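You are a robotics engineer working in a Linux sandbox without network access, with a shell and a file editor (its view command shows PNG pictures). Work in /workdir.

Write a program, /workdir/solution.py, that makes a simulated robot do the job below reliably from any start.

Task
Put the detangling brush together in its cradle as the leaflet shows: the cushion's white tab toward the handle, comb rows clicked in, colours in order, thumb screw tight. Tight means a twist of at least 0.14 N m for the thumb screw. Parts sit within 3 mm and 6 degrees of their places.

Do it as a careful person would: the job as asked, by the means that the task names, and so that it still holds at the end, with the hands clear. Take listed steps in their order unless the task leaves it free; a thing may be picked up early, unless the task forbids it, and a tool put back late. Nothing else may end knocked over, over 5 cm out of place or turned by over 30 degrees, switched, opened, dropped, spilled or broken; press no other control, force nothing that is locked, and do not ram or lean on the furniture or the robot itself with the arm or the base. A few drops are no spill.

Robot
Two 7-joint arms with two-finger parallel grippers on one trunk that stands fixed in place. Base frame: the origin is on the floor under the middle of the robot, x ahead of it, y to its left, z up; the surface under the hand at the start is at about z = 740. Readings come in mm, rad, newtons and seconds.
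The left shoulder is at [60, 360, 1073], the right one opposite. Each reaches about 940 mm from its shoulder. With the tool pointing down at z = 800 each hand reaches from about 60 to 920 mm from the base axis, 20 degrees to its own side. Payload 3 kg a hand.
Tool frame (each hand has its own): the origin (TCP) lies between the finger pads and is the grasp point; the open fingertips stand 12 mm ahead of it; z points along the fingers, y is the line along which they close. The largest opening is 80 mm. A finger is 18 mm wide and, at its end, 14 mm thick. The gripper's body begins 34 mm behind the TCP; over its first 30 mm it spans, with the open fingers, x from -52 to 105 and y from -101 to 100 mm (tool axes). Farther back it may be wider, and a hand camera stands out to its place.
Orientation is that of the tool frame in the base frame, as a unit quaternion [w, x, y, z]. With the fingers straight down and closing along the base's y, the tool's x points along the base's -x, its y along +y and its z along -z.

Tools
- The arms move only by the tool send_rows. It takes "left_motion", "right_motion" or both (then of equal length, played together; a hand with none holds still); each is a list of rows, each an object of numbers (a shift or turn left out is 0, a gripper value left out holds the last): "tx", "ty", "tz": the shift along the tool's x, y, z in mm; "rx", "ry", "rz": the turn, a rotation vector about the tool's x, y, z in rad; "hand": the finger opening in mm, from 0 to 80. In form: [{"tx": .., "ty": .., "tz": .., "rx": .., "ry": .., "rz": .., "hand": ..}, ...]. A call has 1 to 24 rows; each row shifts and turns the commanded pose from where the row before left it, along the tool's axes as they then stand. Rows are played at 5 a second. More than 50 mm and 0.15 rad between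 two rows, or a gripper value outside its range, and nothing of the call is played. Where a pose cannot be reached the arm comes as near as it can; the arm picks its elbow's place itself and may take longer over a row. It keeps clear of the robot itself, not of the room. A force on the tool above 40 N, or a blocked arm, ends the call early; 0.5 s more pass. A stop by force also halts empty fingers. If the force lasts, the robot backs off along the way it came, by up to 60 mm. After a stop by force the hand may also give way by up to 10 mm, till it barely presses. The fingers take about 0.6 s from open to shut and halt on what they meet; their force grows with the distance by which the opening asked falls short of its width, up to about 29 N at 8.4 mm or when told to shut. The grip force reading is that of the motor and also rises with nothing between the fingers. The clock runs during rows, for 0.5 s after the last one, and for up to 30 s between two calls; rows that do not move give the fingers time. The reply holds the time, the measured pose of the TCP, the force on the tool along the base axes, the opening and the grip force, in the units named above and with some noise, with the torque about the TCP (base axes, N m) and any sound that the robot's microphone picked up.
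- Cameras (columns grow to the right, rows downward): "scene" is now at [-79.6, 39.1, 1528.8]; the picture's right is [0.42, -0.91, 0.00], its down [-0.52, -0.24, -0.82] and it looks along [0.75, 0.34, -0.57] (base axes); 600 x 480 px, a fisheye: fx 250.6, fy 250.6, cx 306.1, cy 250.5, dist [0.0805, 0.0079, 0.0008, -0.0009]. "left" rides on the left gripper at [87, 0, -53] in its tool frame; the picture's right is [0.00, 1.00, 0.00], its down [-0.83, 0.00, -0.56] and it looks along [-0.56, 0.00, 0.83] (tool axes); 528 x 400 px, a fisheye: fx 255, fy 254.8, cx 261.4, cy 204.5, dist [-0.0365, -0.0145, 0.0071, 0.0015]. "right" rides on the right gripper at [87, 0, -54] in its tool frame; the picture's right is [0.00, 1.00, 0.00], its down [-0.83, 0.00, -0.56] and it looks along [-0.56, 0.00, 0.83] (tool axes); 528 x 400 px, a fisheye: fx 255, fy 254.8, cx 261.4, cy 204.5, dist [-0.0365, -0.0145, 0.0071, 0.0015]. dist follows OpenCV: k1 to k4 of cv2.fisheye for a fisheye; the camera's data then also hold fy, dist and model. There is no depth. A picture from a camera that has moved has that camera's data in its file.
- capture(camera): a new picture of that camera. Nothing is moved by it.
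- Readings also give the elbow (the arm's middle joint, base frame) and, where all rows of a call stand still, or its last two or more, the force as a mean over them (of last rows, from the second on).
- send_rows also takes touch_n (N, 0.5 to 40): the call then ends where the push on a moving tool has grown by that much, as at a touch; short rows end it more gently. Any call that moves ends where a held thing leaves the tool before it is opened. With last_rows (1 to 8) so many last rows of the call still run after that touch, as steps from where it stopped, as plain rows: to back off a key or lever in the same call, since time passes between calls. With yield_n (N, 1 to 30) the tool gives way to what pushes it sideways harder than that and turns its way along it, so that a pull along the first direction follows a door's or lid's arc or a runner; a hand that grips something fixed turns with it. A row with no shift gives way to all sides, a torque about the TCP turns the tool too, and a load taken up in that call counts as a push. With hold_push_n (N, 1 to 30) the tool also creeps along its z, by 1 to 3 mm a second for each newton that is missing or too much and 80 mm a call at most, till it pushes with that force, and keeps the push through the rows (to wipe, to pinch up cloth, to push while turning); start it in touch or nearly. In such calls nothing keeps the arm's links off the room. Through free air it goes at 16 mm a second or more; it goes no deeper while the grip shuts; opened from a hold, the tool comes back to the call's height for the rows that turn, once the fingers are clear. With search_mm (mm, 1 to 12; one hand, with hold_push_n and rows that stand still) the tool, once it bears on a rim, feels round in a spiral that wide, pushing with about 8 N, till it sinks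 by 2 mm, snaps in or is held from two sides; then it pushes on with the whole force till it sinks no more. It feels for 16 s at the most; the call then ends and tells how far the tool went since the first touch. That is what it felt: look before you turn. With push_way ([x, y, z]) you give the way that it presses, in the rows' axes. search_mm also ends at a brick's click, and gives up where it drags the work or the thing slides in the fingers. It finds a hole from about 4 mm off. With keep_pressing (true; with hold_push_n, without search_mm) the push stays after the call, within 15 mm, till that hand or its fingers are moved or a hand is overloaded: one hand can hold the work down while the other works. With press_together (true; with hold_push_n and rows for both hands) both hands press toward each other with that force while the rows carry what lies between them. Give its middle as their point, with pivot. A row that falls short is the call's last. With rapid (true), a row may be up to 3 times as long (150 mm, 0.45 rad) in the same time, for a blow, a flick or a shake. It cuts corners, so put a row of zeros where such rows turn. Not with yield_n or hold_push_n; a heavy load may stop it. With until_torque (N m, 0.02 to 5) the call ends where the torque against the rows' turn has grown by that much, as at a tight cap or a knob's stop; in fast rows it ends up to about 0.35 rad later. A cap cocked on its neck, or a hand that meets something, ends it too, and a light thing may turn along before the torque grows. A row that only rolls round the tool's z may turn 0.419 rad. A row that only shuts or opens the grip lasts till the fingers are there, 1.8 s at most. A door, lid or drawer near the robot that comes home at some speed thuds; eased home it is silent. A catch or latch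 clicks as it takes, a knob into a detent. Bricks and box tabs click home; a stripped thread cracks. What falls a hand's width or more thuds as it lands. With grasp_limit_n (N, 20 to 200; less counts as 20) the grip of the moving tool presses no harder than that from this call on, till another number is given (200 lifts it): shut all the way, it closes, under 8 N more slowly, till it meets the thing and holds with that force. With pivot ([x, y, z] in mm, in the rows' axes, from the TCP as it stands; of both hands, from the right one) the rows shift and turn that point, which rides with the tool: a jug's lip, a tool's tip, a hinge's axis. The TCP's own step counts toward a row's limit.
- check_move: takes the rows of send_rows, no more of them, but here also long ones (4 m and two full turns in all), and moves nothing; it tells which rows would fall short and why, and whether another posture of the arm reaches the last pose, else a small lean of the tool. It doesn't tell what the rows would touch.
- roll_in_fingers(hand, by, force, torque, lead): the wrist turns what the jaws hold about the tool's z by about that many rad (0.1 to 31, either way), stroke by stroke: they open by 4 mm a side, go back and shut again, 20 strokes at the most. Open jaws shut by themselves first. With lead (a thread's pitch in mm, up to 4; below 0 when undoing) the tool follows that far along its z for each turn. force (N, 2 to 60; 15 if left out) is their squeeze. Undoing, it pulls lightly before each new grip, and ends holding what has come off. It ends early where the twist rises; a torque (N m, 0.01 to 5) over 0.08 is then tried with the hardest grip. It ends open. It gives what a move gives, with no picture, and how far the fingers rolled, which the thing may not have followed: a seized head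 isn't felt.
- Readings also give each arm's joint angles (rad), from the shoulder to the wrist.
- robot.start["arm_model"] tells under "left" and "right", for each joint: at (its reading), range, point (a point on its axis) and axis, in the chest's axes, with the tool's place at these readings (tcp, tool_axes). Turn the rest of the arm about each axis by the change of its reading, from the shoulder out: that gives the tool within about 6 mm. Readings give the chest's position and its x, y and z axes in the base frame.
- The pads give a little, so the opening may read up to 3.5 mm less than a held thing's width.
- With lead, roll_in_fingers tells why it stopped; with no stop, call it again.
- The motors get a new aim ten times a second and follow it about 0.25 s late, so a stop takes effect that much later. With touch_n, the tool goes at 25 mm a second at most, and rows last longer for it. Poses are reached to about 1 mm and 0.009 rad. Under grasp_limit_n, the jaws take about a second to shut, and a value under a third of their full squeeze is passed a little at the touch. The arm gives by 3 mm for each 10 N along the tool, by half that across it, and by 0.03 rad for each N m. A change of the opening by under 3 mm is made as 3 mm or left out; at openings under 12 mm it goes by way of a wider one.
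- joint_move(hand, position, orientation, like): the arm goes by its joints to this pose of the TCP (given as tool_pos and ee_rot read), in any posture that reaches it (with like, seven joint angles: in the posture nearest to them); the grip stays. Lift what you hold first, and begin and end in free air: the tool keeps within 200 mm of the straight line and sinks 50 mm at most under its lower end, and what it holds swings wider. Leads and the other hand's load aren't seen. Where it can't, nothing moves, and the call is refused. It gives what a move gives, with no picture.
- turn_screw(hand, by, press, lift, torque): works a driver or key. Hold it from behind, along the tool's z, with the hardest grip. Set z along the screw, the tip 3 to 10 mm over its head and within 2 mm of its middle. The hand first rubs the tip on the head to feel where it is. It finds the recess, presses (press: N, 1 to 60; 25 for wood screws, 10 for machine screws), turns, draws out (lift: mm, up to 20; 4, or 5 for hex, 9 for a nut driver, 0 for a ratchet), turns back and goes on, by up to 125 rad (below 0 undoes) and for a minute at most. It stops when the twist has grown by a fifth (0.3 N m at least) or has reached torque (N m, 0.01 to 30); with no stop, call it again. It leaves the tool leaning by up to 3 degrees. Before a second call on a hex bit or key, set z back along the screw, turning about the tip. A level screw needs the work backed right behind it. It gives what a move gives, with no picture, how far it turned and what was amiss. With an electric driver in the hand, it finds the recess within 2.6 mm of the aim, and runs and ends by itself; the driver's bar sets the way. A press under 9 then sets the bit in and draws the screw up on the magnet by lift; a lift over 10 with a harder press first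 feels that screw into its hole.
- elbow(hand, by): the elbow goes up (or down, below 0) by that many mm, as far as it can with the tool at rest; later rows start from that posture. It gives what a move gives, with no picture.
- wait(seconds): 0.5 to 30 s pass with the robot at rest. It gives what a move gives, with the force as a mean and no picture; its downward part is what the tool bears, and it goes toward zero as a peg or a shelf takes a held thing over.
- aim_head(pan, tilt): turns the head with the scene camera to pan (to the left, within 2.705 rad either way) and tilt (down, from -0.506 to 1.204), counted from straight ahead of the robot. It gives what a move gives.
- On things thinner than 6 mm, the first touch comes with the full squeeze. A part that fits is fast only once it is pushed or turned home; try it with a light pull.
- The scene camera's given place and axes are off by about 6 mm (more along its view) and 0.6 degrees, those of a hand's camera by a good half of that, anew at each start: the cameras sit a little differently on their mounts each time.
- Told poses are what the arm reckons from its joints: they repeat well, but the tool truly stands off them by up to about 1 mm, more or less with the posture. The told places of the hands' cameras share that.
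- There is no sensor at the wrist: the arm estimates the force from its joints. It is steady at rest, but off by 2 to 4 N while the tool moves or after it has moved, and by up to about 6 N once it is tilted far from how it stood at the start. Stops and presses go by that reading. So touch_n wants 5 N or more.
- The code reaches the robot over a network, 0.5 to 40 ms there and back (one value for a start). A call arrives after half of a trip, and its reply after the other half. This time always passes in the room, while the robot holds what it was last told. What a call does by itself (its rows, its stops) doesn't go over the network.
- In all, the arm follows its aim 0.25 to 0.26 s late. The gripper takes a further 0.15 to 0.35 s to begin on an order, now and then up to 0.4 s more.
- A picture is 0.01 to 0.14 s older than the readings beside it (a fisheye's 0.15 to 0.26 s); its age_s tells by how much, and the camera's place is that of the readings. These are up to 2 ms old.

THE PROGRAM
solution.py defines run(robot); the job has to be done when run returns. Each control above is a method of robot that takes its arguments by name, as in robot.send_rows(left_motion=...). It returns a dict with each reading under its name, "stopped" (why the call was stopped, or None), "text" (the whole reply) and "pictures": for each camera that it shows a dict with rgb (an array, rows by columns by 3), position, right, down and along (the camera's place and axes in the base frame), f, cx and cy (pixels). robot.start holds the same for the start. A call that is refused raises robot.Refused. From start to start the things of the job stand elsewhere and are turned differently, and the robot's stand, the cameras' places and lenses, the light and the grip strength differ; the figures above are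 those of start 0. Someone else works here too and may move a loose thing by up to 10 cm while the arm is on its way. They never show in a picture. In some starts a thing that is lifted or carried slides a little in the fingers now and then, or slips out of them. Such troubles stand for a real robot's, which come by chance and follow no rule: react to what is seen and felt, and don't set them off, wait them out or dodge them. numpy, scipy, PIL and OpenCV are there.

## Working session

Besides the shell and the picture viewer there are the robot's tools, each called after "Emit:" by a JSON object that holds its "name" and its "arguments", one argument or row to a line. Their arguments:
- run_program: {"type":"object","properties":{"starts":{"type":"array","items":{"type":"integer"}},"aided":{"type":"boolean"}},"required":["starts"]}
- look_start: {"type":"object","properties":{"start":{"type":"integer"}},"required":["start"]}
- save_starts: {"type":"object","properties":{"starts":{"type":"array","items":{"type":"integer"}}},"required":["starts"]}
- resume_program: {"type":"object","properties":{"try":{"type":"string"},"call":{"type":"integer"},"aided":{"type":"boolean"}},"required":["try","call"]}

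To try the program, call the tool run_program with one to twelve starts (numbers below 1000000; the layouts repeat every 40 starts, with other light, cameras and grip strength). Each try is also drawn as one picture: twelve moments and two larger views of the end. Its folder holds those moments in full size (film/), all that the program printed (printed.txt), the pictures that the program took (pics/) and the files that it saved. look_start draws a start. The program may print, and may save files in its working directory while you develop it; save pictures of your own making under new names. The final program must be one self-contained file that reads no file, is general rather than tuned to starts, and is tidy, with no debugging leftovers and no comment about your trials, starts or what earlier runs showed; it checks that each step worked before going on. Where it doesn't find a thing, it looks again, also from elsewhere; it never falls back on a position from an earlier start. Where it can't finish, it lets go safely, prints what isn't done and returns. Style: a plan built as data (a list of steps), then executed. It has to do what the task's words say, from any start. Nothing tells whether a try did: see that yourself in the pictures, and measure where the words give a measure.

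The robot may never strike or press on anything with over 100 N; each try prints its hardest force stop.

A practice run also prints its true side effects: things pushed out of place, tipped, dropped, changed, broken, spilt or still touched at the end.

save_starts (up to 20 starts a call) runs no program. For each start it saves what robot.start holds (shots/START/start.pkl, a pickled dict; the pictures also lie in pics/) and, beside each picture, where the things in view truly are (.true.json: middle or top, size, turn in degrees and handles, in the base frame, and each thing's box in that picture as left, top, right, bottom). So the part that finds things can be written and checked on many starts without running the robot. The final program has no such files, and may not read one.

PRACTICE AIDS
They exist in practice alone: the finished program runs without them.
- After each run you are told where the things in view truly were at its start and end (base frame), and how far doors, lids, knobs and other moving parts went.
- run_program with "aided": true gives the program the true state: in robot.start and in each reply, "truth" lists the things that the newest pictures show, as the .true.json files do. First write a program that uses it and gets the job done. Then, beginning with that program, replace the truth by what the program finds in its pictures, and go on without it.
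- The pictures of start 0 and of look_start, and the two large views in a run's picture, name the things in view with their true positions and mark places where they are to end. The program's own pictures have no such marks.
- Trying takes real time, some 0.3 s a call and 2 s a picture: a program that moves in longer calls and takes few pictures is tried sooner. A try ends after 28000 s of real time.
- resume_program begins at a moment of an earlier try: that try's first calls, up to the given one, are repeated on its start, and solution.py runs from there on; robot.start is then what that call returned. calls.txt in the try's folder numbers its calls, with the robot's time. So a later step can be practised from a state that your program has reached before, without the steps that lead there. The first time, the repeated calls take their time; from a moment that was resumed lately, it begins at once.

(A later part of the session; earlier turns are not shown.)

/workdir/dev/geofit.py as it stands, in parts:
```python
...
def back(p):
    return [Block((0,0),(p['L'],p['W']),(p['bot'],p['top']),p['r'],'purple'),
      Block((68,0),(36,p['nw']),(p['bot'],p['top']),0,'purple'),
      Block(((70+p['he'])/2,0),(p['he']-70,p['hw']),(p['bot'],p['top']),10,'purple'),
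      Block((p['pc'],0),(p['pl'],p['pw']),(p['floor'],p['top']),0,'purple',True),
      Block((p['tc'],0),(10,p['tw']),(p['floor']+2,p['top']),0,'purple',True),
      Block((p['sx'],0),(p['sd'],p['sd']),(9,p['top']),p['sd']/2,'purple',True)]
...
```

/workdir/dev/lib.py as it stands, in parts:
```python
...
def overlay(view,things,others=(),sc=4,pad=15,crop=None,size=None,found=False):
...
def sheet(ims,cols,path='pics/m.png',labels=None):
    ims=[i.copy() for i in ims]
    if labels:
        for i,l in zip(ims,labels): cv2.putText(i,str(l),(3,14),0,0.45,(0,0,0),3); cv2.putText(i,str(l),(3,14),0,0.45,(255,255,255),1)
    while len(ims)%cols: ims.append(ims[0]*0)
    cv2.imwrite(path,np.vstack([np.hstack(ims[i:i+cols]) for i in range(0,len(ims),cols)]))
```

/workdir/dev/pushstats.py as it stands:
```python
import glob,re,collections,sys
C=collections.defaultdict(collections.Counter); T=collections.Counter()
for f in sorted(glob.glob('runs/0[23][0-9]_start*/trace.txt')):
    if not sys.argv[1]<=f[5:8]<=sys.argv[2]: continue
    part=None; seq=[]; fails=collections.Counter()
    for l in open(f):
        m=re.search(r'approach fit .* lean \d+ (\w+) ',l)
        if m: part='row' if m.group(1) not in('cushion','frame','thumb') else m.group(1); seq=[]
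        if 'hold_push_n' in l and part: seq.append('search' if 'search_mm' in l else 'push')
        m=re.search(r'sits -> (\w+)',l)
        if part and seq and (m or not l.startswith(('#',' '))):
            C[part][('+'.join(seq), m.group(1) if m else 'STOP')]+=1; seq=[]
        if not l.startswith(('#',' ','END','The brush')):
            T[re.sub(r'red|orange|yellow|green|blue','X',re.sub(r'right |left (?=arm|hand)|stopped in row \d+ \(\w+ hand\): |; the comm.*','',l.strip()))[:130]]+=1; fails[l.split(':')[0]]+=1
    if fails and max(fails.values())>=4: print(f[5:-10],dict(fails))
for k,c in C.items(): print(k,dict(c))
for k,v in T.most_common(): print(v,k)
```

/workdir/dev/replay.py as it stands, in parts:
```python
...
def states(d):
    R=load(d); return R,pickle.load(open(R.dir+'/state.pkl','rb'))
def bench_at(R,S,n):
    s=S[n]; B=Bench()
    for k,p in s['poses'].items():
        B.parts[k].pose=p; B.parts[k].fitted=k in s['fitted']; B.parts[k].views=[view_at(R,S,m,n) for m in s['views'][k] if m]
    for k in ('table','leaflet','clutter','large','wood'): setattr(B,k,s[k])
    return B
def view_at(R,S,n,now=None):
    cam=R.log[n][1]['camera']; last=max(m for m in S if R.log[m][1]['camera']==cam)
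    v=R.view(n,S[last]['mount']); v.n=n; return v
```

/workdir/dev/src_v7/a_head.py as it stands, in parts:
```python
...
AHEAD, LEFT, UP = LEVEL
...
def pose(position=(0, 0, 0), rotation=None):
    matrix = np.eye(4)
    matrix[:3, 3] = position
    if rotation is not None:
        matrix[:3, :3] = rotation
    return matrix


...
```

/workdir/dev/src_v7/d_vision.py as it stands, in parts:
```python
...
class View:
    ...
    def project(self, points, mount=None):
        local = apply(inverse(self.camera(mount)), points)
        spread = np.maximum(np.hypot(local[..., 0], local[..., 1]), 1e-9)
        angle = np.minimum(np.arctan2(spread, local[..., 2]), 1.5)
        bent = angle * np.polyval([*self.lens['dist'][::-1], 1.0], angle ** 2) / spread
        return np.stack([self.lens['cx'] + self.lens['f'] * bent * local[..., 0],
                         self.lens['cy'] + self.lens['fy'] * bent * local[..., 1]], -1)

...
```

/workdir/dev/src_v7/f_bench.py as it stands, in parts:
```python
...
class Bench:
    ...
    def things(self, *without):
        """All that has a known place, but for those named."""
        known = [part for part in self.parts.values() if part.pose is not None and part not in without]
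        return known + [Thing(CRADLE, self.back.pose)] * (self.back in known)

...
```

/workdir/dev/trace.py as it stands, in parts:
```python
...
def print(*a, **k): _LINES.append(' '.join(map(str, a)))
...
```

Emit:
{"name": "run_program", "arguments": {
  "starts": [127,130,131,133,116,135,136,137,138,139,140,141],
  "aided": true
}}

```text
start 127: the program ran to its end; ended at 1397 s after 702 calls; force stops 0; side effects: none; picture: runs/035_start127/film.png
truly, at the start (base frame, mm): brush cushion middle [701.0, 177.0, 746.0], turned 1.0 degrees; brush frame middle [723.0, 103.0, 744.0], turned 2.0 degrees; red comb row middle [581.0, 147.0, 744.0], turned 49.0 degrees; orange comb row middle [796.0, 176.0, 744.0], turned -28.0 degrees; yellow comb row middle [785.0, 50.0, 744.0], turned -133.0 degrees; green comb row middle [506.0, 7.0, 744.0], turned -134.0 degrees; blue comb row middle [744.0, -208.0, 744.0], turned -34.0 degrees; thumb screw middle [810.0, -58.0, 751.0], turned -176.0 degrees; thumb nut middle [566.0, -372.0, 747.0], turned -90.0 degrees; thumb nut middle [626.0, -372.0, 747.0], turned -90.0 degrees; brush back middle [591.0, -88.0, 755.0], turned -90.0 degrees; crank middle [723.0, -364.0, 759.0], turned -5.0 degrees; mill stand middle [631.0, -502.0, 810.0], turned -90.0 degrees; hair towel middle [702.0, 339.0, 761.0], its own corners [[778.0, 415.0, 743.0], [710.0, 358.0, 743.0], [563.0, 393.0, 778.0], [666.0, 216.0, 746.0]], 28% lying open
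truly, at the end (base frame, mm): brush cushion middle [592.0, -33.0, 763.0], turned -90.0 degrees; brush frame middle [593.0, -43.0, 766.0], turned -90.0 degrees; red comb row middle [592.0, 1.0, 777.0], turned -90.0 degrees; orange comb row middle [592.0, -15.0, 777.0], turned -90.0 degrees; yellow comb row middle [592.0, -31.0, 777.0], turned -90.0 degrees; green comb row middle [592.0, -47.0, 777.0], turned -91.0 degrees; blue comb row middle [592.0, -63.0, 777.0], turned -90.0 degrees; thumb screw middle [592.0, -95.0, 769.0], turned -113.0 degrees; thumb nut middle [566.0, -372.0, 747.0], turned -90.0 degrees; mill stand middle [631.0, -502.0, 810.0], turned -90.0 degrees; thumb nut middle [626.0, -372.0, 747.0], turned -90.0 degrees; coarse sieve middle [566.0, -652.0, 753.0], turned -90.0 degrees
TIGHT 2 troubles

start 130: the program ran to its end; ended at 1375 s after 659 calls; force stops 0; side effects: none; picture: runs/035_start130/film.png
truly, at the start (base frame, mm): brush cushion middle [787.0, -78.0, 746.0], turned -104.0 degrees; brush frame middle [665.0, 30.0, 744.0], turned 1.0 degrees; red comb row middle [630.0, 40.0, 747.0], turned -97.0 degrees; orange comb row middle [484.0, -172.0, 744.0], turned -37.0 degrees; yellow comb row middle [773.0, 65.0, 744.0], turned -158.0 degrees; green comb row middle [465.0, -100.0, 744.0], turned -40.0 degrees; blue comb row middle [648.0, 91.0, 744.0], turned -44.0 degrees; thumb screw middle [603.0, -363.0, 751.0], turned 173.0 degrees; brush back middle [591.0, -188.0, 755.0], turned -90.0 degrees; hair towel middle [702.0, 239.0, 761.0], its own corners [[778.0, 315.0, 743.0], [710.0, 258.0, 743.0], [563.0, 293.0, 778.0], [666.0, 117.0, 746.0]], 28% lying open; mini blender base middle [739.0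, 447.0, 782.0], turned -90.0 degrees; thumb nut middle [566.0, -472.0, 747.0], turned -90.0 degrees; thumb nut middle [626.0, -472.0, 747.0], turned -90.0 degrees; crank middle [723.0, -463.0, 759.0], turned -5.0 degrees; leaflet middle [924.0, 482.0, 873.0], turned -90.0 degrees
truly, at the end (base frame, mm): brush cushion middle [591.0, -135.0, 763.0], turned -90.0 degrees; brush frame middle [590.0, -145.0, 766.0], turned -90.0 degrees; red comb row middle [591.0, -101.0, 777.0], turned -90.0 degrees; orange comb row middle [591.0, -117.0, 777.0], turned -90.0 degrees; yellow comb row middle [591.0, -133.0, 777.0], turned -90.0 degrees; green comb row middle [591.0, -149.0, 777.0], turned -91.0 degrees; blue comb row middle [591.0, -165.0, 777.0], turned -90.0 degrees; thumb screw middle [591.0, -196.0, 769.0], turned -135.0 degrees; thumb nut middle [566.0, -472.0, 747.0], turned -90.0 degrees; thumb nut middle [626.0, -472.0, 747.0], turned -90.0 degrees; mill stand middle [631.0, -602.0, 810.0], turned -90.0 degrees
TIGHT 0 troubles

start 131: the program ran to its end; ended at 1538 s after 770 calls; force stops 0; side effects: none; picture: runs/035_start131/film.png
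truly, at the start (base frame, mm): brush cushion middle [454.0, 4.0, 746.0], turned 123.0 degrees; brush frame middle [723.0, 54.0, 744.0], turned 2.0 degrees; red comb row middle [560.0, -330.0, 744.0], turned 115.0 degrees; orange comb row middle [722.0, 113.0, 744.0], turned 85.0 degrees; yellow comb row middle [591.0, 55.0, 744.0], turned 158.0 degrees; green comb row middle [784.0, -184.0, 744.0], turned 46.0 degrees; blue comb row middle [796.0, 61.0, 747.0], turned 12.0 degrees; thumb screw middle [755.0, -88.0, 754.0], turned -24.0 degrees; thumb nut middle [566.0, -422.0, 747.0], turned -90.0 degrees; hair towel middle [702.0, 289.0, 761.0], its own corners [[778.0, 365.0, 743.0], [710.0, 308.0, 743.0], [563.0, 343.0, 778.0], [666.0, 167.0, 746.0]], 28% lying open; thumb nut middle [626.0, -422.0, 747.0], turned -90.0 degrees; brush back middle [591.0, -138.0, 755.0], turned -90.0 degrees; crank middle [723.0, -413.0, 759.0], turned -5.0 degrees; mill stand middle [631.0, -552.0, 810.0], turned -90.0 degrees
truly, at the end (base frame, mm): brush cushion middle [591.0, -85.0, 763.0], turned -90.0 degrees; brush frame middle [590.0, -95.0, 766.0], turned -90.0 degrees; red comb row middle [591.0, -51.0, 777.0], turned -90.0 degrees; orange comb row middle [591.0, -67.0, 777.0], turned -89.0 degrees; yellow comb row middle [591.0, -83.0, 777.0], turned -90.0 degrees; green comb row middle [591.0, -99.0, 777.0], turned -91.0 degrees; blue comb row middle [591.0, -115.0, 777.0], turned -91.0 degrees; thumb screw middle [591.0, -146.0, 769.0], turned 76.0 degrees; thumb nut middle [566.0, -422.0, 747.0], turned -90.0 degrees; thumb nut middle [626.0, -422.0, 747.0], turned -90.0 degrees; mill stand middle [631.0, -552.0, 810.0], turned -90.0 degrees
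TIGHT 5 troubles

start 133: the program ran to its end; ended at 1211 s after 613 calls; force stops 0; side effects: none; picture: runs/035_start133/film.png
truly, at the start (base frame, mm): brush cushion middle [399.0, -27.0, 746.0], turned -116.0 degrees; brush frame middle [663.0, 59.0, 744.0], turned -161.0 degrees; red comb row middle [777.0, 97.0, 744.0], turned -106.0 degrees; orange comb row middle [698.0, 27.0, 748.0], turned -100.0 degrees; yellow comb row middle [667.0, -210.0, 744.0], turned -173.0 degrees; green comb row middle [784.0, -196.0, 744.0], turned -91.0 degrees; blue comb row middle [614.0, -297.0, 744.0], turned 28.0 degrees; thumb screw middle [778.0, -111.0, 751.0], turned -177.0 degrees; thumb nut middle [566.0, -422.0, 747.0], turned -90.0 degrees; thumb nut middle [626.0, -422.0, 747.0], turned -90.0 degrees; mill stand middle [631.0, -552.0, 810.0], turned -90.0 degrees; crank middle [723.0, -414.0, 759.0], turned -5.0 degrees; hair towel middle [702.0, 289.0, 761.0], its own corners [[778.0, 365.0, 743.0], [710.0, 308.0, 743.0], [563.0, 343.0, 778.0], [666.0, 166.0, 746.0]], 28% lying open; brush back middle [591.0, -138.0, 755.0], turned -90.0 degrees; bridge bar middle [746.0, -552.0, 745.0], turned -87.0 degrees; coarse sieve middle [566.0, -702.0, 753.0], turned -90.0 degrees
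truly, at the end (base frame, mm): brush cushion middle [592.0, -84.0, 763.0], turned -90.0 degrees; brush frame middle [592.0, -94.0, 766.0], turned -90.0 degrees; red comb row middle [592.0, -50.0, 777.0], turned -90.0 degrees; orange comb row middle [592.0, -66.0, 777.0], turned -90.0 degrees; yellow comb row middle [592.0, -82.0, 777.0], turned -90.0 degrees; green comb row middle [592.0, -98.0, 777.0], turned -90.0 degrees; blue comb row middle [592.0, -114.0, 777.0], turned -91.0 degrees; thumb screw middle [591.0, -146.0, 769.0], turned -112.0 degrees; thumb nut middle [566.0, -422.0, 747.0], turned -90.0 degrees; thumb nut middle [626.0, -422.0, 747.0], turned -90.0 degrees; mill stand middle [631.0, -552.0, 810.0], turned -90.0 degrees
TIGHT 0 troubles

start 116: the program ran to its end; ended at 1371 s after 669 calls; force stops 0; side effects: none; picture: runs/035_start116/film.png
truly, at the start (base frame, mm): brush cushion middle [440.0, 215.0, 746.0], turned -86.0 degrees; brush frame middle [729.0, 225.0, 744.0], turned 0.0 degrees; red comb row middle [708.0, 160.0, 744.0], turned 83.0 degrees; orange comb row middle [573.0, 225.0, 744.0], turned 173.0 degrees; yellow comb row middle [790.0, -160.0, 744.0], turned -166.0 degrees; green comb row middle [634.0, 227.0, 744.0], turned -132.0 degrees; blue comb row middle [778.0, 111.0, 744.0], turned -73.0 degrees; thumb screw middle [693.0, 26.0, 755.0], turned 71.0 degrees; hair towel middle [701.0, 439.0, 761.0], its own corners [[778.0, 515.0, 743.0], [710.0, 458.0, 743.0], [563.0, 493.0, 778.0], [666.0, 317.0, 746.0]], 28% lying open; thumb nut middle [566.0, -272.0, 747.0], turned -90.0 degrees; thumb nut middle [626.0, -272.0, 747.0], turned -90.0 degrees; crank middle [723.0, -263.0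, 759.0], turned -5.0 degrees; mill stand middle [631.0, -402.0, 810.0], turned -90.0 degrees; brush back middle [591.0, 12.0, 755.0], turned -90.0 degrees; bridge bar middle [746.0, -402.0, 745.0], turned -87.0 degrees
truly, at the end (base frame, mm): brush cushion middle [591.0, 66.0, 763.0], turned -90.0 degrees; brush frame middle [591.0, 56.0, 766.0], turned -91.0 degrees; red comb row middle [592.0, 100.0, 777.0], turned -90.0 degrees; orange comb row middle [591.0, 84.0, 777.0], turned -90.0 degrees; yellow comb row middle [591.0, 68.0, 777.0], turned -91.0 degrees; green comb row middle [591.0, 52.0, 777.0], turned -90.0 degrees; blue comb row middle [591.0, 36.0, 777.0], turned -90.0 degrees; thumb screw middle [591.0, 5.0, 769.0], turned -104.0 degrees; coarse sieve middle [566.0, -552.0, 753.0], turned -90.0 degrees; mill stand middle [631.0, -402.0, 810.0], turned -90.0 degrees; thumb nut middle [566.0, -272.0, 747.0], turned -90.0 degrees; fine sieve middle [656.0, -552.0, 753.0], turned -90.0 degrees; thumb nut middle [626.0, -272.0, 747.0], turned -90.0 degrees
TIGHT 0 troubles

start 135: the program ran to its end; ended at 1354 s after 678 calls; force stops 0; side effects: none; picture: runs/035_start135/film.png
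truly, at the start (base frame, mm): brush cushion middle [564.0, 100.0, 746.0], turned -1.0 degrees; brush frame middle [683.0, 130.0, 744.0], turned -101.0 degrees; red comb row middle [477.0, 61.0, 744.0], turned 116.0 degrees; orange comb row middle [628.0, -255.0, 744.0], turned -1.0 degrees; yellow comb row middle [762.0, -1.0, 744.0], turned -73.0 degrees; green comb row middle [502.0, -34.0, 744.0], turned -88.0 degrees; blue comb row middle [755.0, 126.0, 744.0], turned -107.0 degrees; thumb screw middle [767.0, -114.0, 751.0], turned -97.0 degrees; hair towel middle [702.0, 339.0, 761.0], its own corners [[778.0, 415.0, 743.0], [710.0, 358.0, 743.0], [563.0, 393.0, 778.0], [666.0, 216.0, 746.0]], 28% lying open; brush back middle [591.0, -88.0, 755.0], turned -90.0 degrees; thumb nut middle [566.0, -372.0, 747.0], turned -90.0 degrees; thumb nut middle [626.0, -372.0, 747.0], turned -90.0 degrees; mini blender base middle [739.0, 547.0, 782.0], turned -90.0 degrees; crank middle [723.0, -364.0, 759.0], turned -5.0 degrees
truly, at the end (base frame, mm): brush cushion middle [590.0, -35.0, 763.0], turned -90.0 degrees; brush frame middle [590.0, -46.0, 766.0], turned -90.0 degrees; red comb row middle [591.0, -1.0, 777.0], turned -90.0 degrees; orange comb row middle [591.0, -17.0, 777.0], turned -90.0 degrees; yellow comb row middle [590.0, -33.0, 777.0], turned -90.0 degrees; green comb row middle [590.0, -49.0, 777.0], turned -91.0 degrees; blue comb row middle [590.0, -65.0, 777.0], turned -91.0 degrees; thumb screw middle [591.0, -96.0, 769.0], turned -129.0 degrees; thumb nut middle [566.0, -372.0, 747.0], turned -90.0 degrees; mill stand middle [631.0, -502.0, 810.0], turned -90.0 degrees; thumb nut middle [626.0, -372.0, 747.0], turned -90.0 degrees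; coarse sieve middle [566.0, -652.0, 753.0], turned -90.0 degrees
TIGHT 2 troubles

start 136: the program ran to its end; ended at 521 s after 238 calls; force stops 0; side effects: none; picture: runs/035_start136/film.png
truly, at the start (base frame, mm): brush cushion middle [473.0, 54.0, 746.0], turned -86.0 degrees; brush frame middle [749.0, 111.0, 744.0], turned 105.0 degrees; red comb row middle [654.0, -212.0, 744.0], turned 6.0 degrees; orange comb row middle [652.0, 97.0, 744.0], turned -16.0 degrees; yellow comb row middle [768.0, -226.0, 744.0], turned 107.0 degrees; green comb row middle [671.0, 23.0, 745.0], turned 165.0 degrees; blue comb row middle [786.0, -11.0, 744.0], turned 115.0 degrees; thumb screw middle [721.0, -23.0, 755.0], turned -97.0 degrees; thumb nut middle [566.0, -372.0, 747.0], turned -90.0 degrees; thumb nut middle [626.0, -372.0, 747.0], turned -90.0 degrees; brush back middle [591.0, -88.0, 755.0], turned -90.0 degrees; crank middle [723.0, -363.0, 759.0], turned -5.0 degrees; mill stand middle [631.0, -502.0, 810.0], turned -90.0 degrees; hair towel middle [701.0, 339.0, 761.0], its own corners [[778.0, 415.0, 743.0], [710.0, 358.0, 743.0], [563.0, 393.0, 778.0], [666.0, 217.0, 746.0]], 28% lying open; bridge bar middle [746.0, -502.0, 745.0], turned -87.0 degrees
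truly, at the end (base frame, mm): brush cushion middle [593.0, -33.0, 766.0], turned -89.0 degrees; brush frame middle [749.0, 111.0, 744.0], turned 105.0 degrees; red comb row middle [654.0, -212.0, 744.0], turned 6.0 degrees; orange comb row middle [400.0, -13.0, 744.0], turned -90.0 degrees; yellow comb row middle [768.0, -226.0, 744.0], turned 107.0 degrees; green comb row middle [441.0, 128.0, 744.0], turned -89.0 degrees; blue comb row middle [786.0, -11.0, 744.0], turned 115.0 degrees; thumb screw middle [543.0, 149.0, 751.0], turned -1.0 degrees; thumb nut middle [566.0, -372.0, 747.0], turned -90.0 degrees; mill stand middle [631.0, -502.0, 810.0], turned -90.0 degrees; thumb nut middle [626.0, -372.0, 747.0], turned -90.0 degrees; coarse sieve middle [566.0, -652.0, 753.0], turned -90.0 degrees
FAILED 9 troubles

start 137: the program ran to its end; ended at 1349 s after 660 calls; force stops 0; side effects: none; picture: runs/035_start137/film.png
truly, at the start (base frame, mm): brush cushion middle [488.0, 165.0, 746.0], turned -104.0 degrees; brush frame middle [771.0, 212.0, 744.0], turned -107.0 degrees; red comb row middle [759.0, -151.0, 744.0], turned 167.0 degrees; orange comb row middle [800.0, 3.0, 744.0], turned 30.0 degrees; yellow comb row middle [649.0, -140.0, 744.0], turned 61.0 degrees; green comb row middle [690.0, 203.0, 744.0], turned 6.0 degrees; blue comb row middle [630.0, 198.0, 744.0], turned 1.0 degrees; thumb screw middle [683.0, -72.0, 751.0], turned 72.0 degrees; thumb nut middle [626.0, -272.0, 747.0], turned -90.0 degrees; crank middle [723.0, -263.0, 759.0], turned -5.0 degrees; thumb nut middle [566.0, -272.0, 747.0], turned -90.0 degrees; mill stand middle [631.0, -402.0, 810.0], turned -90.0 degrees; bridge bar middle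 [746.0, -402.0, 745.0], turned -87.0 degrees; hair towel middle [701.0, 439.0, 761.0], its own corners [[778.0, 515.0, 743.0], [710.0, 458.0, 743.0], [563.0, 493.0, 778.0], [666.0, 317.0, 746.0]], 28% lying open; brush back middle [591.0, 12.0, 755.0], turned -90.0 degrees; catch cup middle [746.0, -552.0, 769.0], turned -90.0 degrees
truly, at the end (base frame, mm): brush cushion middle [591.0, 65.0, 763.0], turned -90.0 degrees; brush frame middle [591.0, 55.0, 766.0], turned -90.0 degrees; red comb row middle [592.0, 100.0, 777.0], turned -89.0 degrees; orange comb row middle [592.0, 84.0, 777.0], turned -91.0 degrees; yellow comb row middle [591.0, 68.0, 777.0], turned -91.0 degrees; green comb row middle [591.0, 52.0, 777.0], turned -91.0 degrees; blue comb row middle [591.0, 36.0, 777.0], turned -91.0 degrees; thumb screw middle [591.0, 4.0, 769.0], turned -109.0 degrees; coarse sieve middle [566.0, -552.0, 753.0], turned -90.0 degrees; mill stand middle [631.0, -402.0, 810.0], turned -90.0 degrees; thumb nut middle [566.0, -272.0, 747.0], turned -90.0 degrees; fine sieve middle [656.0, -552.0, 753.0], turned -90.0 degrees; thumb nut middle [626.0, -272.0, 747.0], turned -90.0 degrees
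TIGHT 0 troubles

start 138: the program ran to its end; ended at 1374 s after 681 calls; force stops 0; side effects: none; picture: runs/035_start138/film.png
truly, at the start (base frame, mm): brush cushion middle [482.0, 201.0, 746.0], turned 155.0 degrees; brush frame middle [683.0, 158.0, 744.0], turned 120.0 degrees; red comb row middle [709.0, -224.0, 744.0], turned 60.0 degrees; orange comb row middle [581.0, 194.0, 744.0], turned 127.0 degrees; yellow comb row middle [788.0, 189.0, 744.0], turned -139.0 degrees; green comb row middle [426.0, 27.0, 744.0], turned -132.0 degrees; blue comb row middle [787.0, -5.0, 744.0], turned -61.0 degrees; thumb screw middle [712.0, -127.0, 751.0], turned -158.0 degrees; thumb nut middle [626.0, -322.0, 747.0], turned -90.0 degrees; crank middle [723.0, -313.0, 759.0], turned -5.0 degrees; brush back middle [591.0, -38.0, 755.0], turned -90.0 degrees; thumb nut middle [566.0, -322.0, 747.0], turned -90.0 degrees; hair towel middle [701.0, 389.0, 761.0], its own corners [[778.0, 465.0, 743.0], [710.0, 408.0, 743.0], [563.0, 443.0, 778.0], [666.0, 267.0, 746.0]], 28% lying open; mill stand middle [631.0, -452.0, 810.0], turned -90.0 degrees; leaflet middle [933.0, 18.0, 873.0], turned -90.0 degrees; bridge bar middle [746.0, -452.0, 745.0], turned -87.0 degrees
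truly, at the end (base frame, mm): brush cushion middle [592.0, 17.0, 763.0], turned -90.0 degrees; brush frame middle [592.0, 7.0, 766.0], turned -90.0 degrees; red comb row middle [592.0, 51.0, 777.0], turned -89.0 degrees; orange comb row middle [592.0, 35.0, 777.0], turned -91.0 degrees; yellow comb row middle [592.0, 19.0, 777.0], turned 90.0 degrees; green comb row middle [592.0, 3.0, 777.0], turned -90.0 degrees; blue comb row middle [592.0, -13.0, 777.0], turned -90.0 degrees; thumb screw middle [592.0, -45.0, 769.0], turned -159.0 degrees; thumb nut middle [566.0, -322.0, 747.0], turned -90.0 degrees; coarse sieve middle [566.0, -602.0, 753.0], turned -90.0 degrees; mill stand middle [631.0, -452.0, 810.0], turned -90.0 degrees; thumb nut middle [626.0, -322.0, 747.0], turned -90.0 degrees
TIGHT 2 troubles

start 139: the program ran to its end; ended at 1279 s after 641 calls; force stops 0; side effects: none; picture: runs/035_start139/film.png
truly, at the start (base frame, mm): brush cushion middle [512.0, 121.0, 746.0], turned 163.0 degrees; brush frame middle [767.0, 140.0, 744.0], turned 23.0 degrees; red comb row middle [705.0, -224.0, 744.0], turned -90.0 degrees; orange comb row middle [837.0, 135.0, 744.0], turned -148.0 degrees; yellow comb row middle [803.0, -87.0, 745.0], turned -52.0 degrees; green comb row middle [589.0, 203.0, 744.0], turned -44.0 degrees; blue comb row middle [735.0, 205.0, 744.0], turned 157.0 degrees; thumb screw middle [769.0, -11.0, 756.0], turned -141.0 degrees; thumb nut middle [616.0, -322.0, 747.0], turned -90.0 degrees; thumb nut middle [676.0, -322.0, 747.0], turned -90.0 degrees; crank middle [773.0, -313.0, 759.0], turned -5.0 degrees; mill stand middle [681.0, -452.0, 810.0], turned -90.0 degrees; brush back middle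 [641.0, -38.0, 755.0], turned -90.0 degrees; bridge bar middle [796.0, -452.0, 745.0], turned -87.0 degrees; hair towel middle [751.0, 389.0, 761.0], its own corners [[828.0, 465.0, 743.0], [760.0, 408.0, 743.0], [613.0, 443.0, 778.0], [716.0, 267.0, 746.0]], 28% lying open
truly, at the end (base frame, mm): brush cushion middle [641.0, 15.0, 763.0], turned -90.0 degrees; brush frame middle [641.0, 5.0, 766.0], turned -91.0 degrees; red comb row middle [641.0, 50.0, 777.0], turned -91.0 degrees; orange comb row middle [641.0, 34.0, 777.0], turned -90.0 degrees; yellow comb row middle [641.0, 18.0, 777.0], turned -90.0 degrees; green comb row middle [641.0, 2.0, 777.0], turned -91.0 degrees; blue comb row middle [641.0, -14.0, 777.0], turned -90.0 degrees; thumb screw middle [641.0, -46.0, 769.0], turned -176.0 degrees; thumb nut middle [616.0, -322.0, 747.0], turned -90.0 degrees; coarse sieve middle [616.0, -602.0, 753.0], turned -90.0 degrees; mill stand middle [681.0, -452.0, 810.0], turned -90.0 degrees
TIGHT 0 troubles

start 140: the program ran to its end; ended at 1344 s after 686 calls; force stops 0; side effects: none; picture: runs/035_start140/film.png
truly, at the start (base frame, mm): brush cushion middle [566.0, 90.0, 746.0], turned -103.0 degrees; brush frame middle [711.0, 98.0, 744.0], turned 160.0 degrees; red comb row middle [739.0, -231.0, 744.0], turned -116.0 degrees; orange comb row middle [657.0, -298.0, 744.0], turned -39.0 degrees; yellow comb row middle [795.0, -201.0, 744.0], turned 137.0 degrees; green comb row middle [779.0, 1.0, 744.0], turned 67.0 degrees; blue comb row middle [479.0, -36.0, 744.0], turned 146.0 degrees; thumb screw middle [704.0, -359.0, 751.0], turned -42.0 degrees; brush back middle [591.0, -138.0, 755.0], turned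 -90.0 degrees; thumb nut middle [566.0, -422.0, 747.0], turned -90.0 degrees; thumb nut middle [626.0, -422.0, 747.0], turned -90.0 degrees; crank middle [723.0, -413.0, 759.0], turned -5.0 degrees; hair towel middle [702.0, 289.0, 761.0], its own corners [[778.0, 365.0, 743.0], [710.0, 308.0, 743.0], [563.0, 343.0, 778.0], [666.0, 167.0, 746.0]], 28% lying open; mill stand middle [631.0, -552.0, 810.0], turned -90.0 degrees
truly, at the end (base frame, mm): brush cushion middle [592.0, -83.0, 763.0], turned -90.0 degrees; brush frame middle [592.0, -93.0, 766.0], turned -90.0 degrees; red comb row middle [592.0, -49.0, 777.0], turned -90.0 degrees; orange comb row middle [592.0, -65.0, 777.0], turned -90.0 degrees; yellow comb row middle [592.0, -81.0, 777.0], turned -90.0 degrees; green comb row middle [592.0, -97.0, 777.0], turned -90.0 degrees; blue comb row middle [592.0, -113.0, 777.0], turned -91.0 degrees; thumb screw middle [591.0, -145.0, 769.0], turned -133.0 degrees; thumb nut middle [566.0, -422.0, 747.0], turned -90.0 degrees; thumb nut middle [626.0, -422.0, 747.0], turned -90.0 degrees; mill stand middle [631.0, -552.0, 810.0], turned -90.0 degrees
TIGHT 3 troubles

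start 141: the program ran to its end; ended at 1476 s after 726 calls; force stops 0; side effects: none; picture: runs/035_start141/film.png
truly, at the start (base frame, mm): brush cushion middle [500.0, 107.0, 746.0], turned -18.0 degrees; brush frame middle [761.0, 124.0, 744.0], turned 100.0 degrees; red comb row middle [767.0, -43.0, 744.0], turned 7.0 degrees; orange comb row middle [775.0, -135.0, 744.0], turned 30.0 degrees; yellow comb row middle [671.0, -261.0, 744.0], turned 38.0 degrees; green comb row middle [741.0, -244.0, 744.0], turned -99.0 degrees; blue comb row middle [668.0, 84.0, 744.0], turned -120.0 degrees; thumb screw middle [654.0, -30.0, 751.0], turned 68.0 degrees; thumb nut middle [566.0, -372.0, 747.0], turned -90.0 degrees; brush back middle [591.0, -88.0, 755.0], turned -90.0 degrees; thumb nut middle [626.0, -372.0, 747.0], turned -90.0 degrees; crank middle [723.0, -363.0, 759.0], turned -5.0 degrees; hair towel middle [701.0, 339.0, 761.0], its own corners [[778.0, 415.0, 743.0], [710.0, 358.0, 743.0], [563.0, 393.0, 778.0], [666.0, 217.0, 746.0]], 28% lying open; mill stand middle [631.0, -502.0, 810.0], turned -90.0 degrees; bridge bar middle [746.0, -502.0, 745.0], turned -87.0 degrees; leaflet middle [933.0, -32.0, 873.0], turned -90.0 degrees
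truly, at the end (base frame, mm): brush cushion middle [592.0, -34.0, 763.0], turned -90.0 degrees; brush frame middle [592.0, -43.0, 766.0], turned -90.0 degrees; red comb row middle [592.0, 1.0, 777.0], turned -90.0 degrees; orange comb row middle [592.0, -15.0, 777.0], turned -90.0 degrees; yellow comb row middle [592.0, -31.0, 777.0], turned -90.0 degrees; green comb row middle [592.0, -47.0, 777.0], turned -91.0 degrees; blue comb row middle [592.0, -63.0, 777.0], turned -90.0 degrees; thumb screw middle [591.0, -95.0, 769.0], turned -127.0 degrees; thumb nut middle [566.0, -372.0, 747.0], turned -90.0 degrees; mill stand middle [631.0, -502.0, 810.0], turned -90.0 degrees; thumb nut middle [626.0, -372.0, 747.0], turned -90.0 degrees; coarse sieve middle [566.0, -652.0, 753.0], turned -90.0 degrees
TIGHT 0 troubles
```

```bash
cd /workdir; cut -c1-250 runs/035_start136/trace.txt
```

```text
   #61 calibrate -> 0.87
      #64 send_rows {'touch_n': 6.0} [590.7, -31.0, 770.0] F [1.4, 1.0, 2.7] op 0.0 ['stopped in row 13 (right hand): TOUCH']
   #65 calibrate -> 0.86
   #65 calibrate -> 0.86
   #65 survey -> table 741.00 back [590.8 -31.4 741. ] mounts [array([ 0.2, -0.4, -4.1]), array([ 0.2,  0.5, -4.8])]
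     cushion [474.3  53.8 747.1] r0/0 ov 0.86 sup 0.97 nv3 err [ 1.3 -0.2  1.1] ttilt 0
     red row [ 654.5 -212.2  745.1] r0/0 ov 0.80 sup 0.65 nv3 err [ 0.5 -0.2  1.1] ttilt 90
     orange row [652.4  97.1 745.1] r0/0 ov 0.78 sup 0.67 nv3 err [0.4 0.1 1.1] ttilt 90
     yellow row [ 767.  -226.4  745.1] r0/0 ov 0.75 sup 0.48 nv3 err [-1.  -0.4  1.1] ttilt 90
     green row [672.5  23.4 745.1] r0/0 ov 0.86 sup 0.52 nv3 err [1.5 0.4 0.1] ttilt 102
     blue row [776.7  -3.3 757.3] r1/0 ov 0.75 sup 0.41 nv3 err [-9.3  7.7 13.3] ttilt 90
     frame [749.8 111.7 745. ] r0/0 ov 0.74 sup 0.82 nv3 err [0.8 0.7 1. ] ttilt 0
     thumb screw [722.5 -24.  754.5] r0/2 ov 0.87 sup 0.85 nv3 err [ 1.5 -1.  -0.5] ttilt 90
   #74 inspect -> cushion [473.8  54.1 747.1] r0/0 ov 0.94 sup 0.90 nv3 err [0.8 0.1 1.1] ttilt 0
#74 t119 approach fit right w41 m5.0 lean 0 cushion [473.8  54.1 747.1] r0/0 ov 0.94 sup 0.90 nv3 err [0.8 0.1 1.1] ttilt 0
   #85 pick -> op 38.2
      #87 send_rows {} [590.9, -30.9, 818.6] F [-1.3, 0.4, 0.3] op 28.1 ['stopped in row 4 (right hand): the held thing left the tool']
put the cushion in, tab toward the handle: the right arm was stopped: stopped in row 4 (right hand): the held thing left the tool; the commanded pose is now the measured one
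#87 t144 lay_back op 28.1 held True
#92 t151 seek cushion
   #95 seek -> cushion [603.9 -24.5 747.2] r1/0 ov 0.67 sup 0.33 nv1 err [ 10.9   8.5 -18.8] ttilt 5
   #101 inspect -> cushion [593.4 -33.  763.1] r1/7 ov 0.86 sup 0.56 nv3 err [ 0.4  0.  -2.9] ttilt 5
   #107 inspect -> green row [671.3  23.8 745.9] r0/13 ov 0.94 sup 0.92 nv3 err [0.3 0.8 0.9] ttilt 102
#107 t204 approach shift right w36.5 m5.0 lean 2 green row [671.3  23.8 745.9] r0/13 ov 0.94 sup 0.92 nv3 err [0.3 0.8 0.9] ttilt 102
   #115 pick -> op 36.0
   #131 inspect -> orange row [651.9  96.9 745.1] r0/0 ov 0.94 sup 0.80 nv3 err [-0.1 -0.1  1.1] ttilt 90
#131 t272 approach shift right w36.5 m5.0 lean 0 orange row [651.9  96.9 745.1] r0/0 ov 0.94 sup 0.80 nv3 err [-0.1 -0.1  1.1] ttilt 90
   #142 pick -> op 36.0
   #155 inspect -> thumb screw [720.5 -23.5 756.4] r0/2 ov 0.83 sup 0.66 nv3 err [-0.5 -0.5  1.4] ttilt 90
#155 t326 approach shift right w21.2 m5.0 lean 20 thumb screw [720.5 -23.5 756.4] r0/2 ov 0.83 sup 0.66 nv3 err [-0.5 -0.5  1.4] ttilt 90
   #162 pick -> op 20.5
put the cushion in, tab toward the handle: there is no room to take the cushion
#168 t354 lay_back op 29.5 held False
   #180 inspect -> cushion [593.1 -33.9 764.6] r1/4 ov 0.86 sup 0.79 nv2 err [ 0.1 -0.9 -1.4] ttilt 5
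put the cushion in, tab toward the handle: there is no room to take the cushion
#180 t380 lay_back op 79.6 held False
   #192 inspect -> cushion [593.2 -33.9 763.9] r1/4 ov 0.86 sup 0.83 nv2 err [ 0.2 -0.9 -2.1] ttilt 5
put the cushion in, tab toward the handle: there is no room to take the cushion
#192 t407 lay_back op 79.6 held False
   #202 inspect -> cushion [593.  -34.  764.4] r1/5 ov 0.86 sup 0.78 nv2 err [ 0.  -1.  -1.6] ttilt 5
put the cushion in, tab toward the handle: there is no room to take the cushion
#202 t431 lay_back op 79.6 held False
   #212 inspect -> cushion [592.9 -33.9 764.3] r1/5 ov 0.86 sup 0.77 nv2 err [-0.1 -0.9 -1.7] ttilt 5
put the cushion in, tab toward the handle: there is no room to take the cushion
#212 t456 lay_back op 79.6 held False
   #223 inspect -> cushion [593.  -33.9 764.3] r1/4 ov 0.86 sup 0.79 nv2 err [-0.  -0.9 -1.7] ttilt 5
put the cushion in, tab toward the handle: there is no room to take the cushion
#223 t481 lay_back op 79.6 held False
   #234 inspect -> cushion [593.2 -33.8 764.4] r1/5 ov 0.86 sup 0.74 nv2 err [ 0.2 -0.8 -1.6] ttilt 5
put the cushion in, tab toward the handle: there is no room to take the cushion
#234 t507 lay_back op 79.6 held False
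Not done: put the cushion in, tab toward the handle; click the red comb row in; click the orange comb row in; click the yellow comb row in; click the green comb row in; click the blue comb row in; lay the frame on; set the thumb screw in its hole; ti
END calls 238 t 521 cpu 190
```

```bash
cd /workdir && for f in runs/035_*/trace.txt; do echo -n "$(dirname $f | cut -c6-) gaps: "; grep screw_gap $f | sed -E 's/.*screw_gap -> ([-0-9.]+) .*/\1/' | tr '\n' ' '; echo -n " | misses: "; grep "enters" $f | sed -E 's/.*enters -> //' | tr '\n' ';'; echo; done; ./py dev/aimstats.py | grep ^035 | cut -c1-90; ./py dev/pushstats.py 035 035
```

```text
035_start116 gaps: 5.3 0.5  | misses: (1, 0) z 9.5;
035_start127 gaps: 5.0 0.5  | misses: (0, 0) z 6.1;(0, 0) z 3.8;
035_start130 gaps: 5.1 0.4  | misses: (0, 0) z 5.5;(0, 0) z 5.4;
035_start131 gaps: 5.1 0.3  | misses: (1, 0) z 8.4;(2.5, 0) z 8.2;(-0.5, 0) z 8.4;(1, 0) z 8.4;(1, 0) z 8.9;(2.5, 0) z 8.6;(-0.5, 0) z 8.7;(1, 0) z 8.7;
035_start133 gaps: 5.1 0.4  | misses: 
035_start135 gaps: 5.4 0.8  | misses: 
035_start136 gaps:  | misses: 
035_start137 gaps: 5.2 0.5  | misses: 
035_start138 gaps: 5.4 0.5  | misses: 
035_start139 gaps: 5.3 0.3  | misses: 
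035_start140 gaps: 5.2 0.4  | misses: 
035_start141 gaps: 5.4 0.5  | misses: (0, 0) z 7.2;(0, 0) z 5.8;
035_start116  r hd    89 push   fwd  -3.7 side  -0.7 z  -0.9 | 1st fwd  -2.2 side  -0.6 | 
035_start127  r hd    90 push   fwd  -1.2 side  -0.6 z   1.7 | 1st fwd  -0.4 side  -1.7 | 
035_start130  r hd    89 push   fwd  -0.4 side  -1.1 z  -1.3 | 1st fwd   0.0 side  -0.2 | 
035_start131  r hd    90 search fwd  -1.6 side  -2.3 z   7.4 | 1st fwd   1.7 side  -3.8 | 
035_start131  r hd    91 search fwd  -4.4 side   1.9 z  -1.6 | 1st fwd  -2.3 side   2.4 | 
035_start133  r hd    88 push   fwd   0.3 side   0.4 z  -1.2 | 1st fwd  -0.5 side   0.7 | 
035_start135  r hd    89 push   fwd  -3.2 side  -0.9 z   0.0 | 1st fwd  -0.9 side  -0.4 | 
035_start137  r hd    89 push   fwd  -1.2 side  -0.4 z  -0.4 | 1st fwd   0.4 side   0.7 | 
035_start138  r hd    88 push   fwd  -1.1 side   0.2 z  -0.8 | 1st fwd  -1.5 side   0.7 | 
035_start139  r hd    89 push   fwd  -0.2 side  -0.5 z  -0.6 | 1st fwd   0.0 side  -0.7 | 
035_start140  r hd    90 push   fwd  -3.2 side  -0.8 z  -0.6 | 1st fwd  -1.6 side  -0.6 | 
035_start141  r hd    89 push   fwd  -0.3 side  -0.2 z  -1.5 | 1st fwd  -1.1 side   0.2 | 
035_start136 {'put the cushion in, tab toward the handle': 8, 'Not done': 1}
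cushion {('push', 'True'): 11}
row {('push', 'True'): 52, ('search', 'True'): 3}
frame {('push', 'True'): 9, ('search+push', 'STOP'): 1, ('search', 'True'): 2}
thumb {('push', 'True'): 10, ('search+push', 'STOP'): 1, ('search', 'True'): 1}
9 click the X comb row in: the arm was stopped: the held thing left the tool
7 put the cushion in, tab toward the handle: there is no room to take the cushion
1 lay the frame on: the frame did not go home
1 lay the held part down: the arm was stopped: the held thing left the tool
1 set the thumb screw in its hole: the thumb screw did not go home
1 click the X comb row in: the X row has slid in the fingers
1 put the cushion in, tab toward the handle: the arm was stopped: the held thing left the tool
1 Not done: put the cushion in, tab toward the handle; click the X comb row in; click the X comb row in; click the X comb row in; cl
1 lay the frame on: the arm was stopped: the held thing left the tool
```

View /workdir/runs/035_start136/film.png

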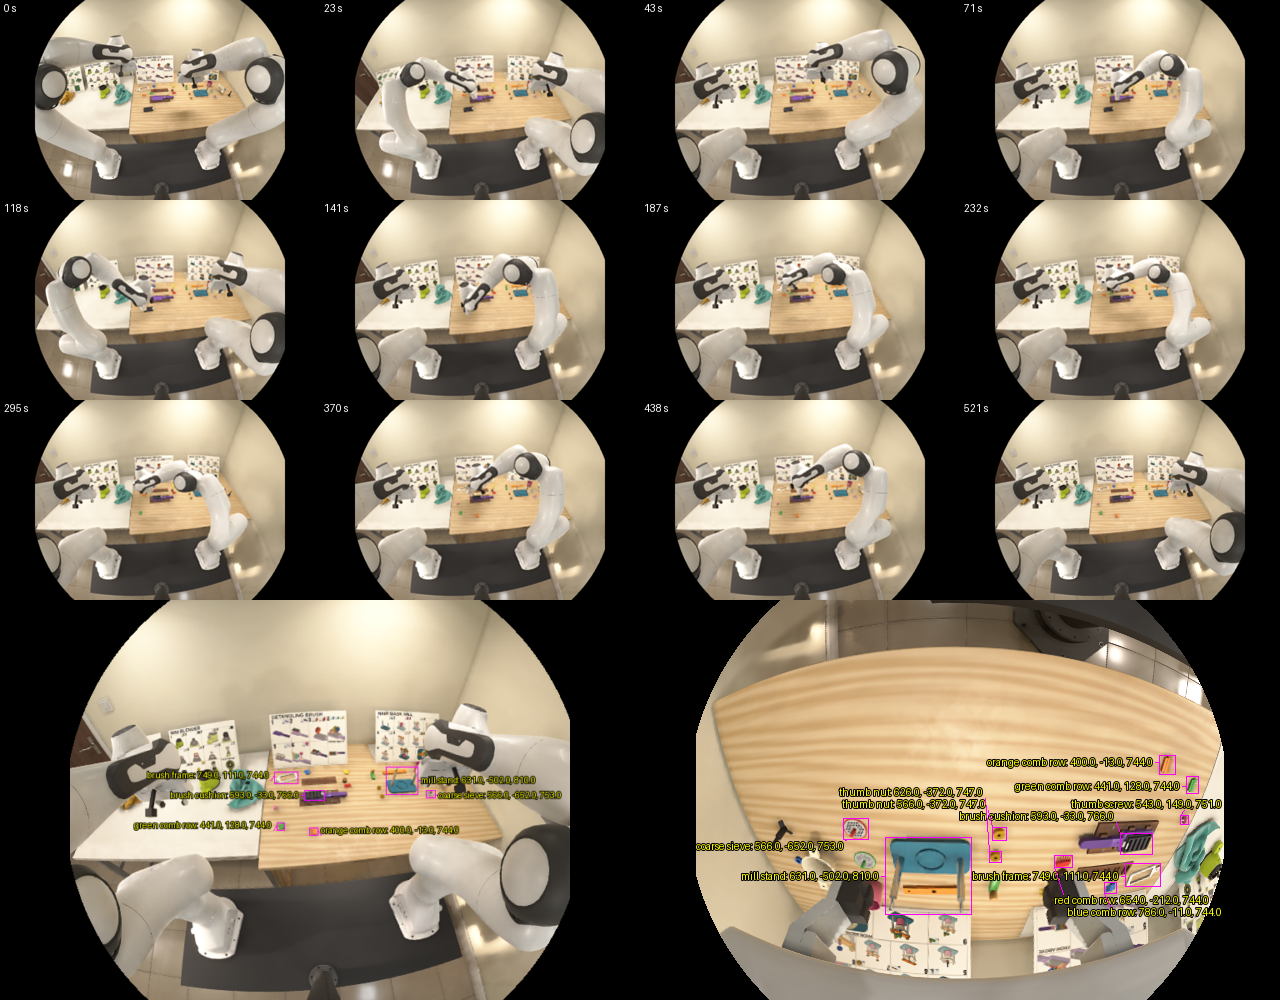

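```bash
cd /workdir && cat > /tmp/v1.py <<'EOF'
from replay import *
R,S=states('035_start136')
print([(n,S[n]['caller']) for n in S if 85<n<205])
ims=[];labs=[]
for n in (95,98,101,177,180,202):
    if n not in S: continue
    nxt=min(m for m in S if m>n); B=bench_at(R,S,nxt); v=view_at(R,S,n); c=B.parts['cushion']
    px=v.project(B.back.pose[:3,3]+UP*22); crop=(max(0,int(px[0]-100)),max(0,int(px[1]-80)),min(527,int(px[0]+100)),min(399,int(px[1]+80)))
    ims.append(overlay(v,[c],B.things(c),crop=crop,size=(500,400))); labs.append(n)
sheet(ims,3,'pics/m.png',labs)
print(S[202]['truth']['brush cushion'])
EOF
./py /tmp/v1.py; cat dev/obstest.py
```

```text
[(95, 'look_near'), (98, 'look_near'), (101, 'look_near'), (104, 'look_near'), (107, 'look_near'), (111, 'approach'), (128, 'look_near'), (131, 'look_near'), (138, 'approach'), (152, 'look_near'), (155, 'look_near'), (158, 'approach'), (177, 'look_near'), (180, 'look_near'), (189, 'look_near'), (192, 'look_near'), (199, 'look_near'), (202, 'look_near')]
{'name': 'brush cushion', 'centre': [593.0, -33.0, 766.0], 'size': [92.0, 45.0, 12.0], 'yaw': -89.0, 'tilt': 5, 'foot_top_z': [757.0, 775.0]}
"""re-run observe() on logged inspect/approach views; usage: obstest.py RUNGLOB [odd|all] [part]"""
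from replay import *
import time
def tname(n): return {'cushion': 'brush cushion', 'frame': 'brush frame'}.get(n, n.replace(' row', ' comb row'))
def cases(d):
    R,S=states(d)
    for n in sorted(S):
        s=S[n]
        if s['caller'] not in('approach','look_near') or s['held']: continue
        tr=R.log[n][2].get('truth') or []
        r=next(l[2] for l in R.log[n::-1] if 'right_ee_rot' in l[2]); tool=tool_of(r,R.log[n][1]['camera'])
        best=None
        for k,p in s['poses'].items():
            if p is None or k in s['fitted'] or not KIT[k].seat: continue
            m=apply(inverse(tool),apply(p,KIT[k].shape.box.mean(0)))
            dist=np.hypot(m[0],m[1])
            if dist<30 and (best is None or dist<best[0]): best=(dist,k)
        t=best and next((o for o in tr if o['name']==tname(best[1])),None)
        if t: yield R,S,n,best[1],t
def tilt_of(p): return np.degrees(np.arccos(np.clip(p.pose[2,2],-1,1)))
if __name__=='__main__':
    mode=sys.argv[2] if len(sys.argv)>2 else 'odd'; bad=tot=0; merits=[]
    for d in sorted(glob.glob('/workdir/runs/'+sys.argv[1])):
        seen={}
        for R,S,n,k,t in cases(d):
            flatz={'cushion':746,'frame':744,'thumb screw':751}.get(k,744)
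            odd=not(t['tilt'] in(0,90,180) and (abs(t['centre'][2]-flatz)<1.5 or t['centre'][2] in(757,754)))
            if len(sys.argv)>3 and sys.argv[3] not in k: continue
            key=(k,tuple(np.round(np.array(t['centre'])/10)))
            seen[key]=seen.get(key,0)+1
            if mode=='odd' and not odd or seen[key]>4 or mode=='some' and (n%7): continue
            B=bench_at(R,S,n); p=B.parts[k]; v=view_at(R,S,n); t0=time.time(); B.observe(v,p); tot+=1
            if p.pose is None: print(os.path.basename(d),n,k,'LOST',t['centre'],t['tilt']); bad+=1; continue
            e=p.middle-t['centre']; dt=tilt_of(p)-t['tilt']; p.slack=np.zeros(6); m=B.judged(p,p,p.views).merit
            wrong=np.abs(e).max()>2.6 or abs(dt)>7; bad+=wrong
            if len(p.views)>1 and not wrong: merits.append(m)
            if wrong or mode=='odd': print(os.path.basename(d),n,k,'err',e.round(1),'tilt %.0f/%d'%(tilt_of(p),t['tilt']),'z',t['centre'][2],'nv',len(p.views),'merit %.2f'%m,'%.1fs'%(time.time()-t0),'WRONG'*int(wrong))
    print('bad',bad,'of',tot,'merit pct',np.percentile(merits,[2,10,25,50]).round(2) if merits else '')
```

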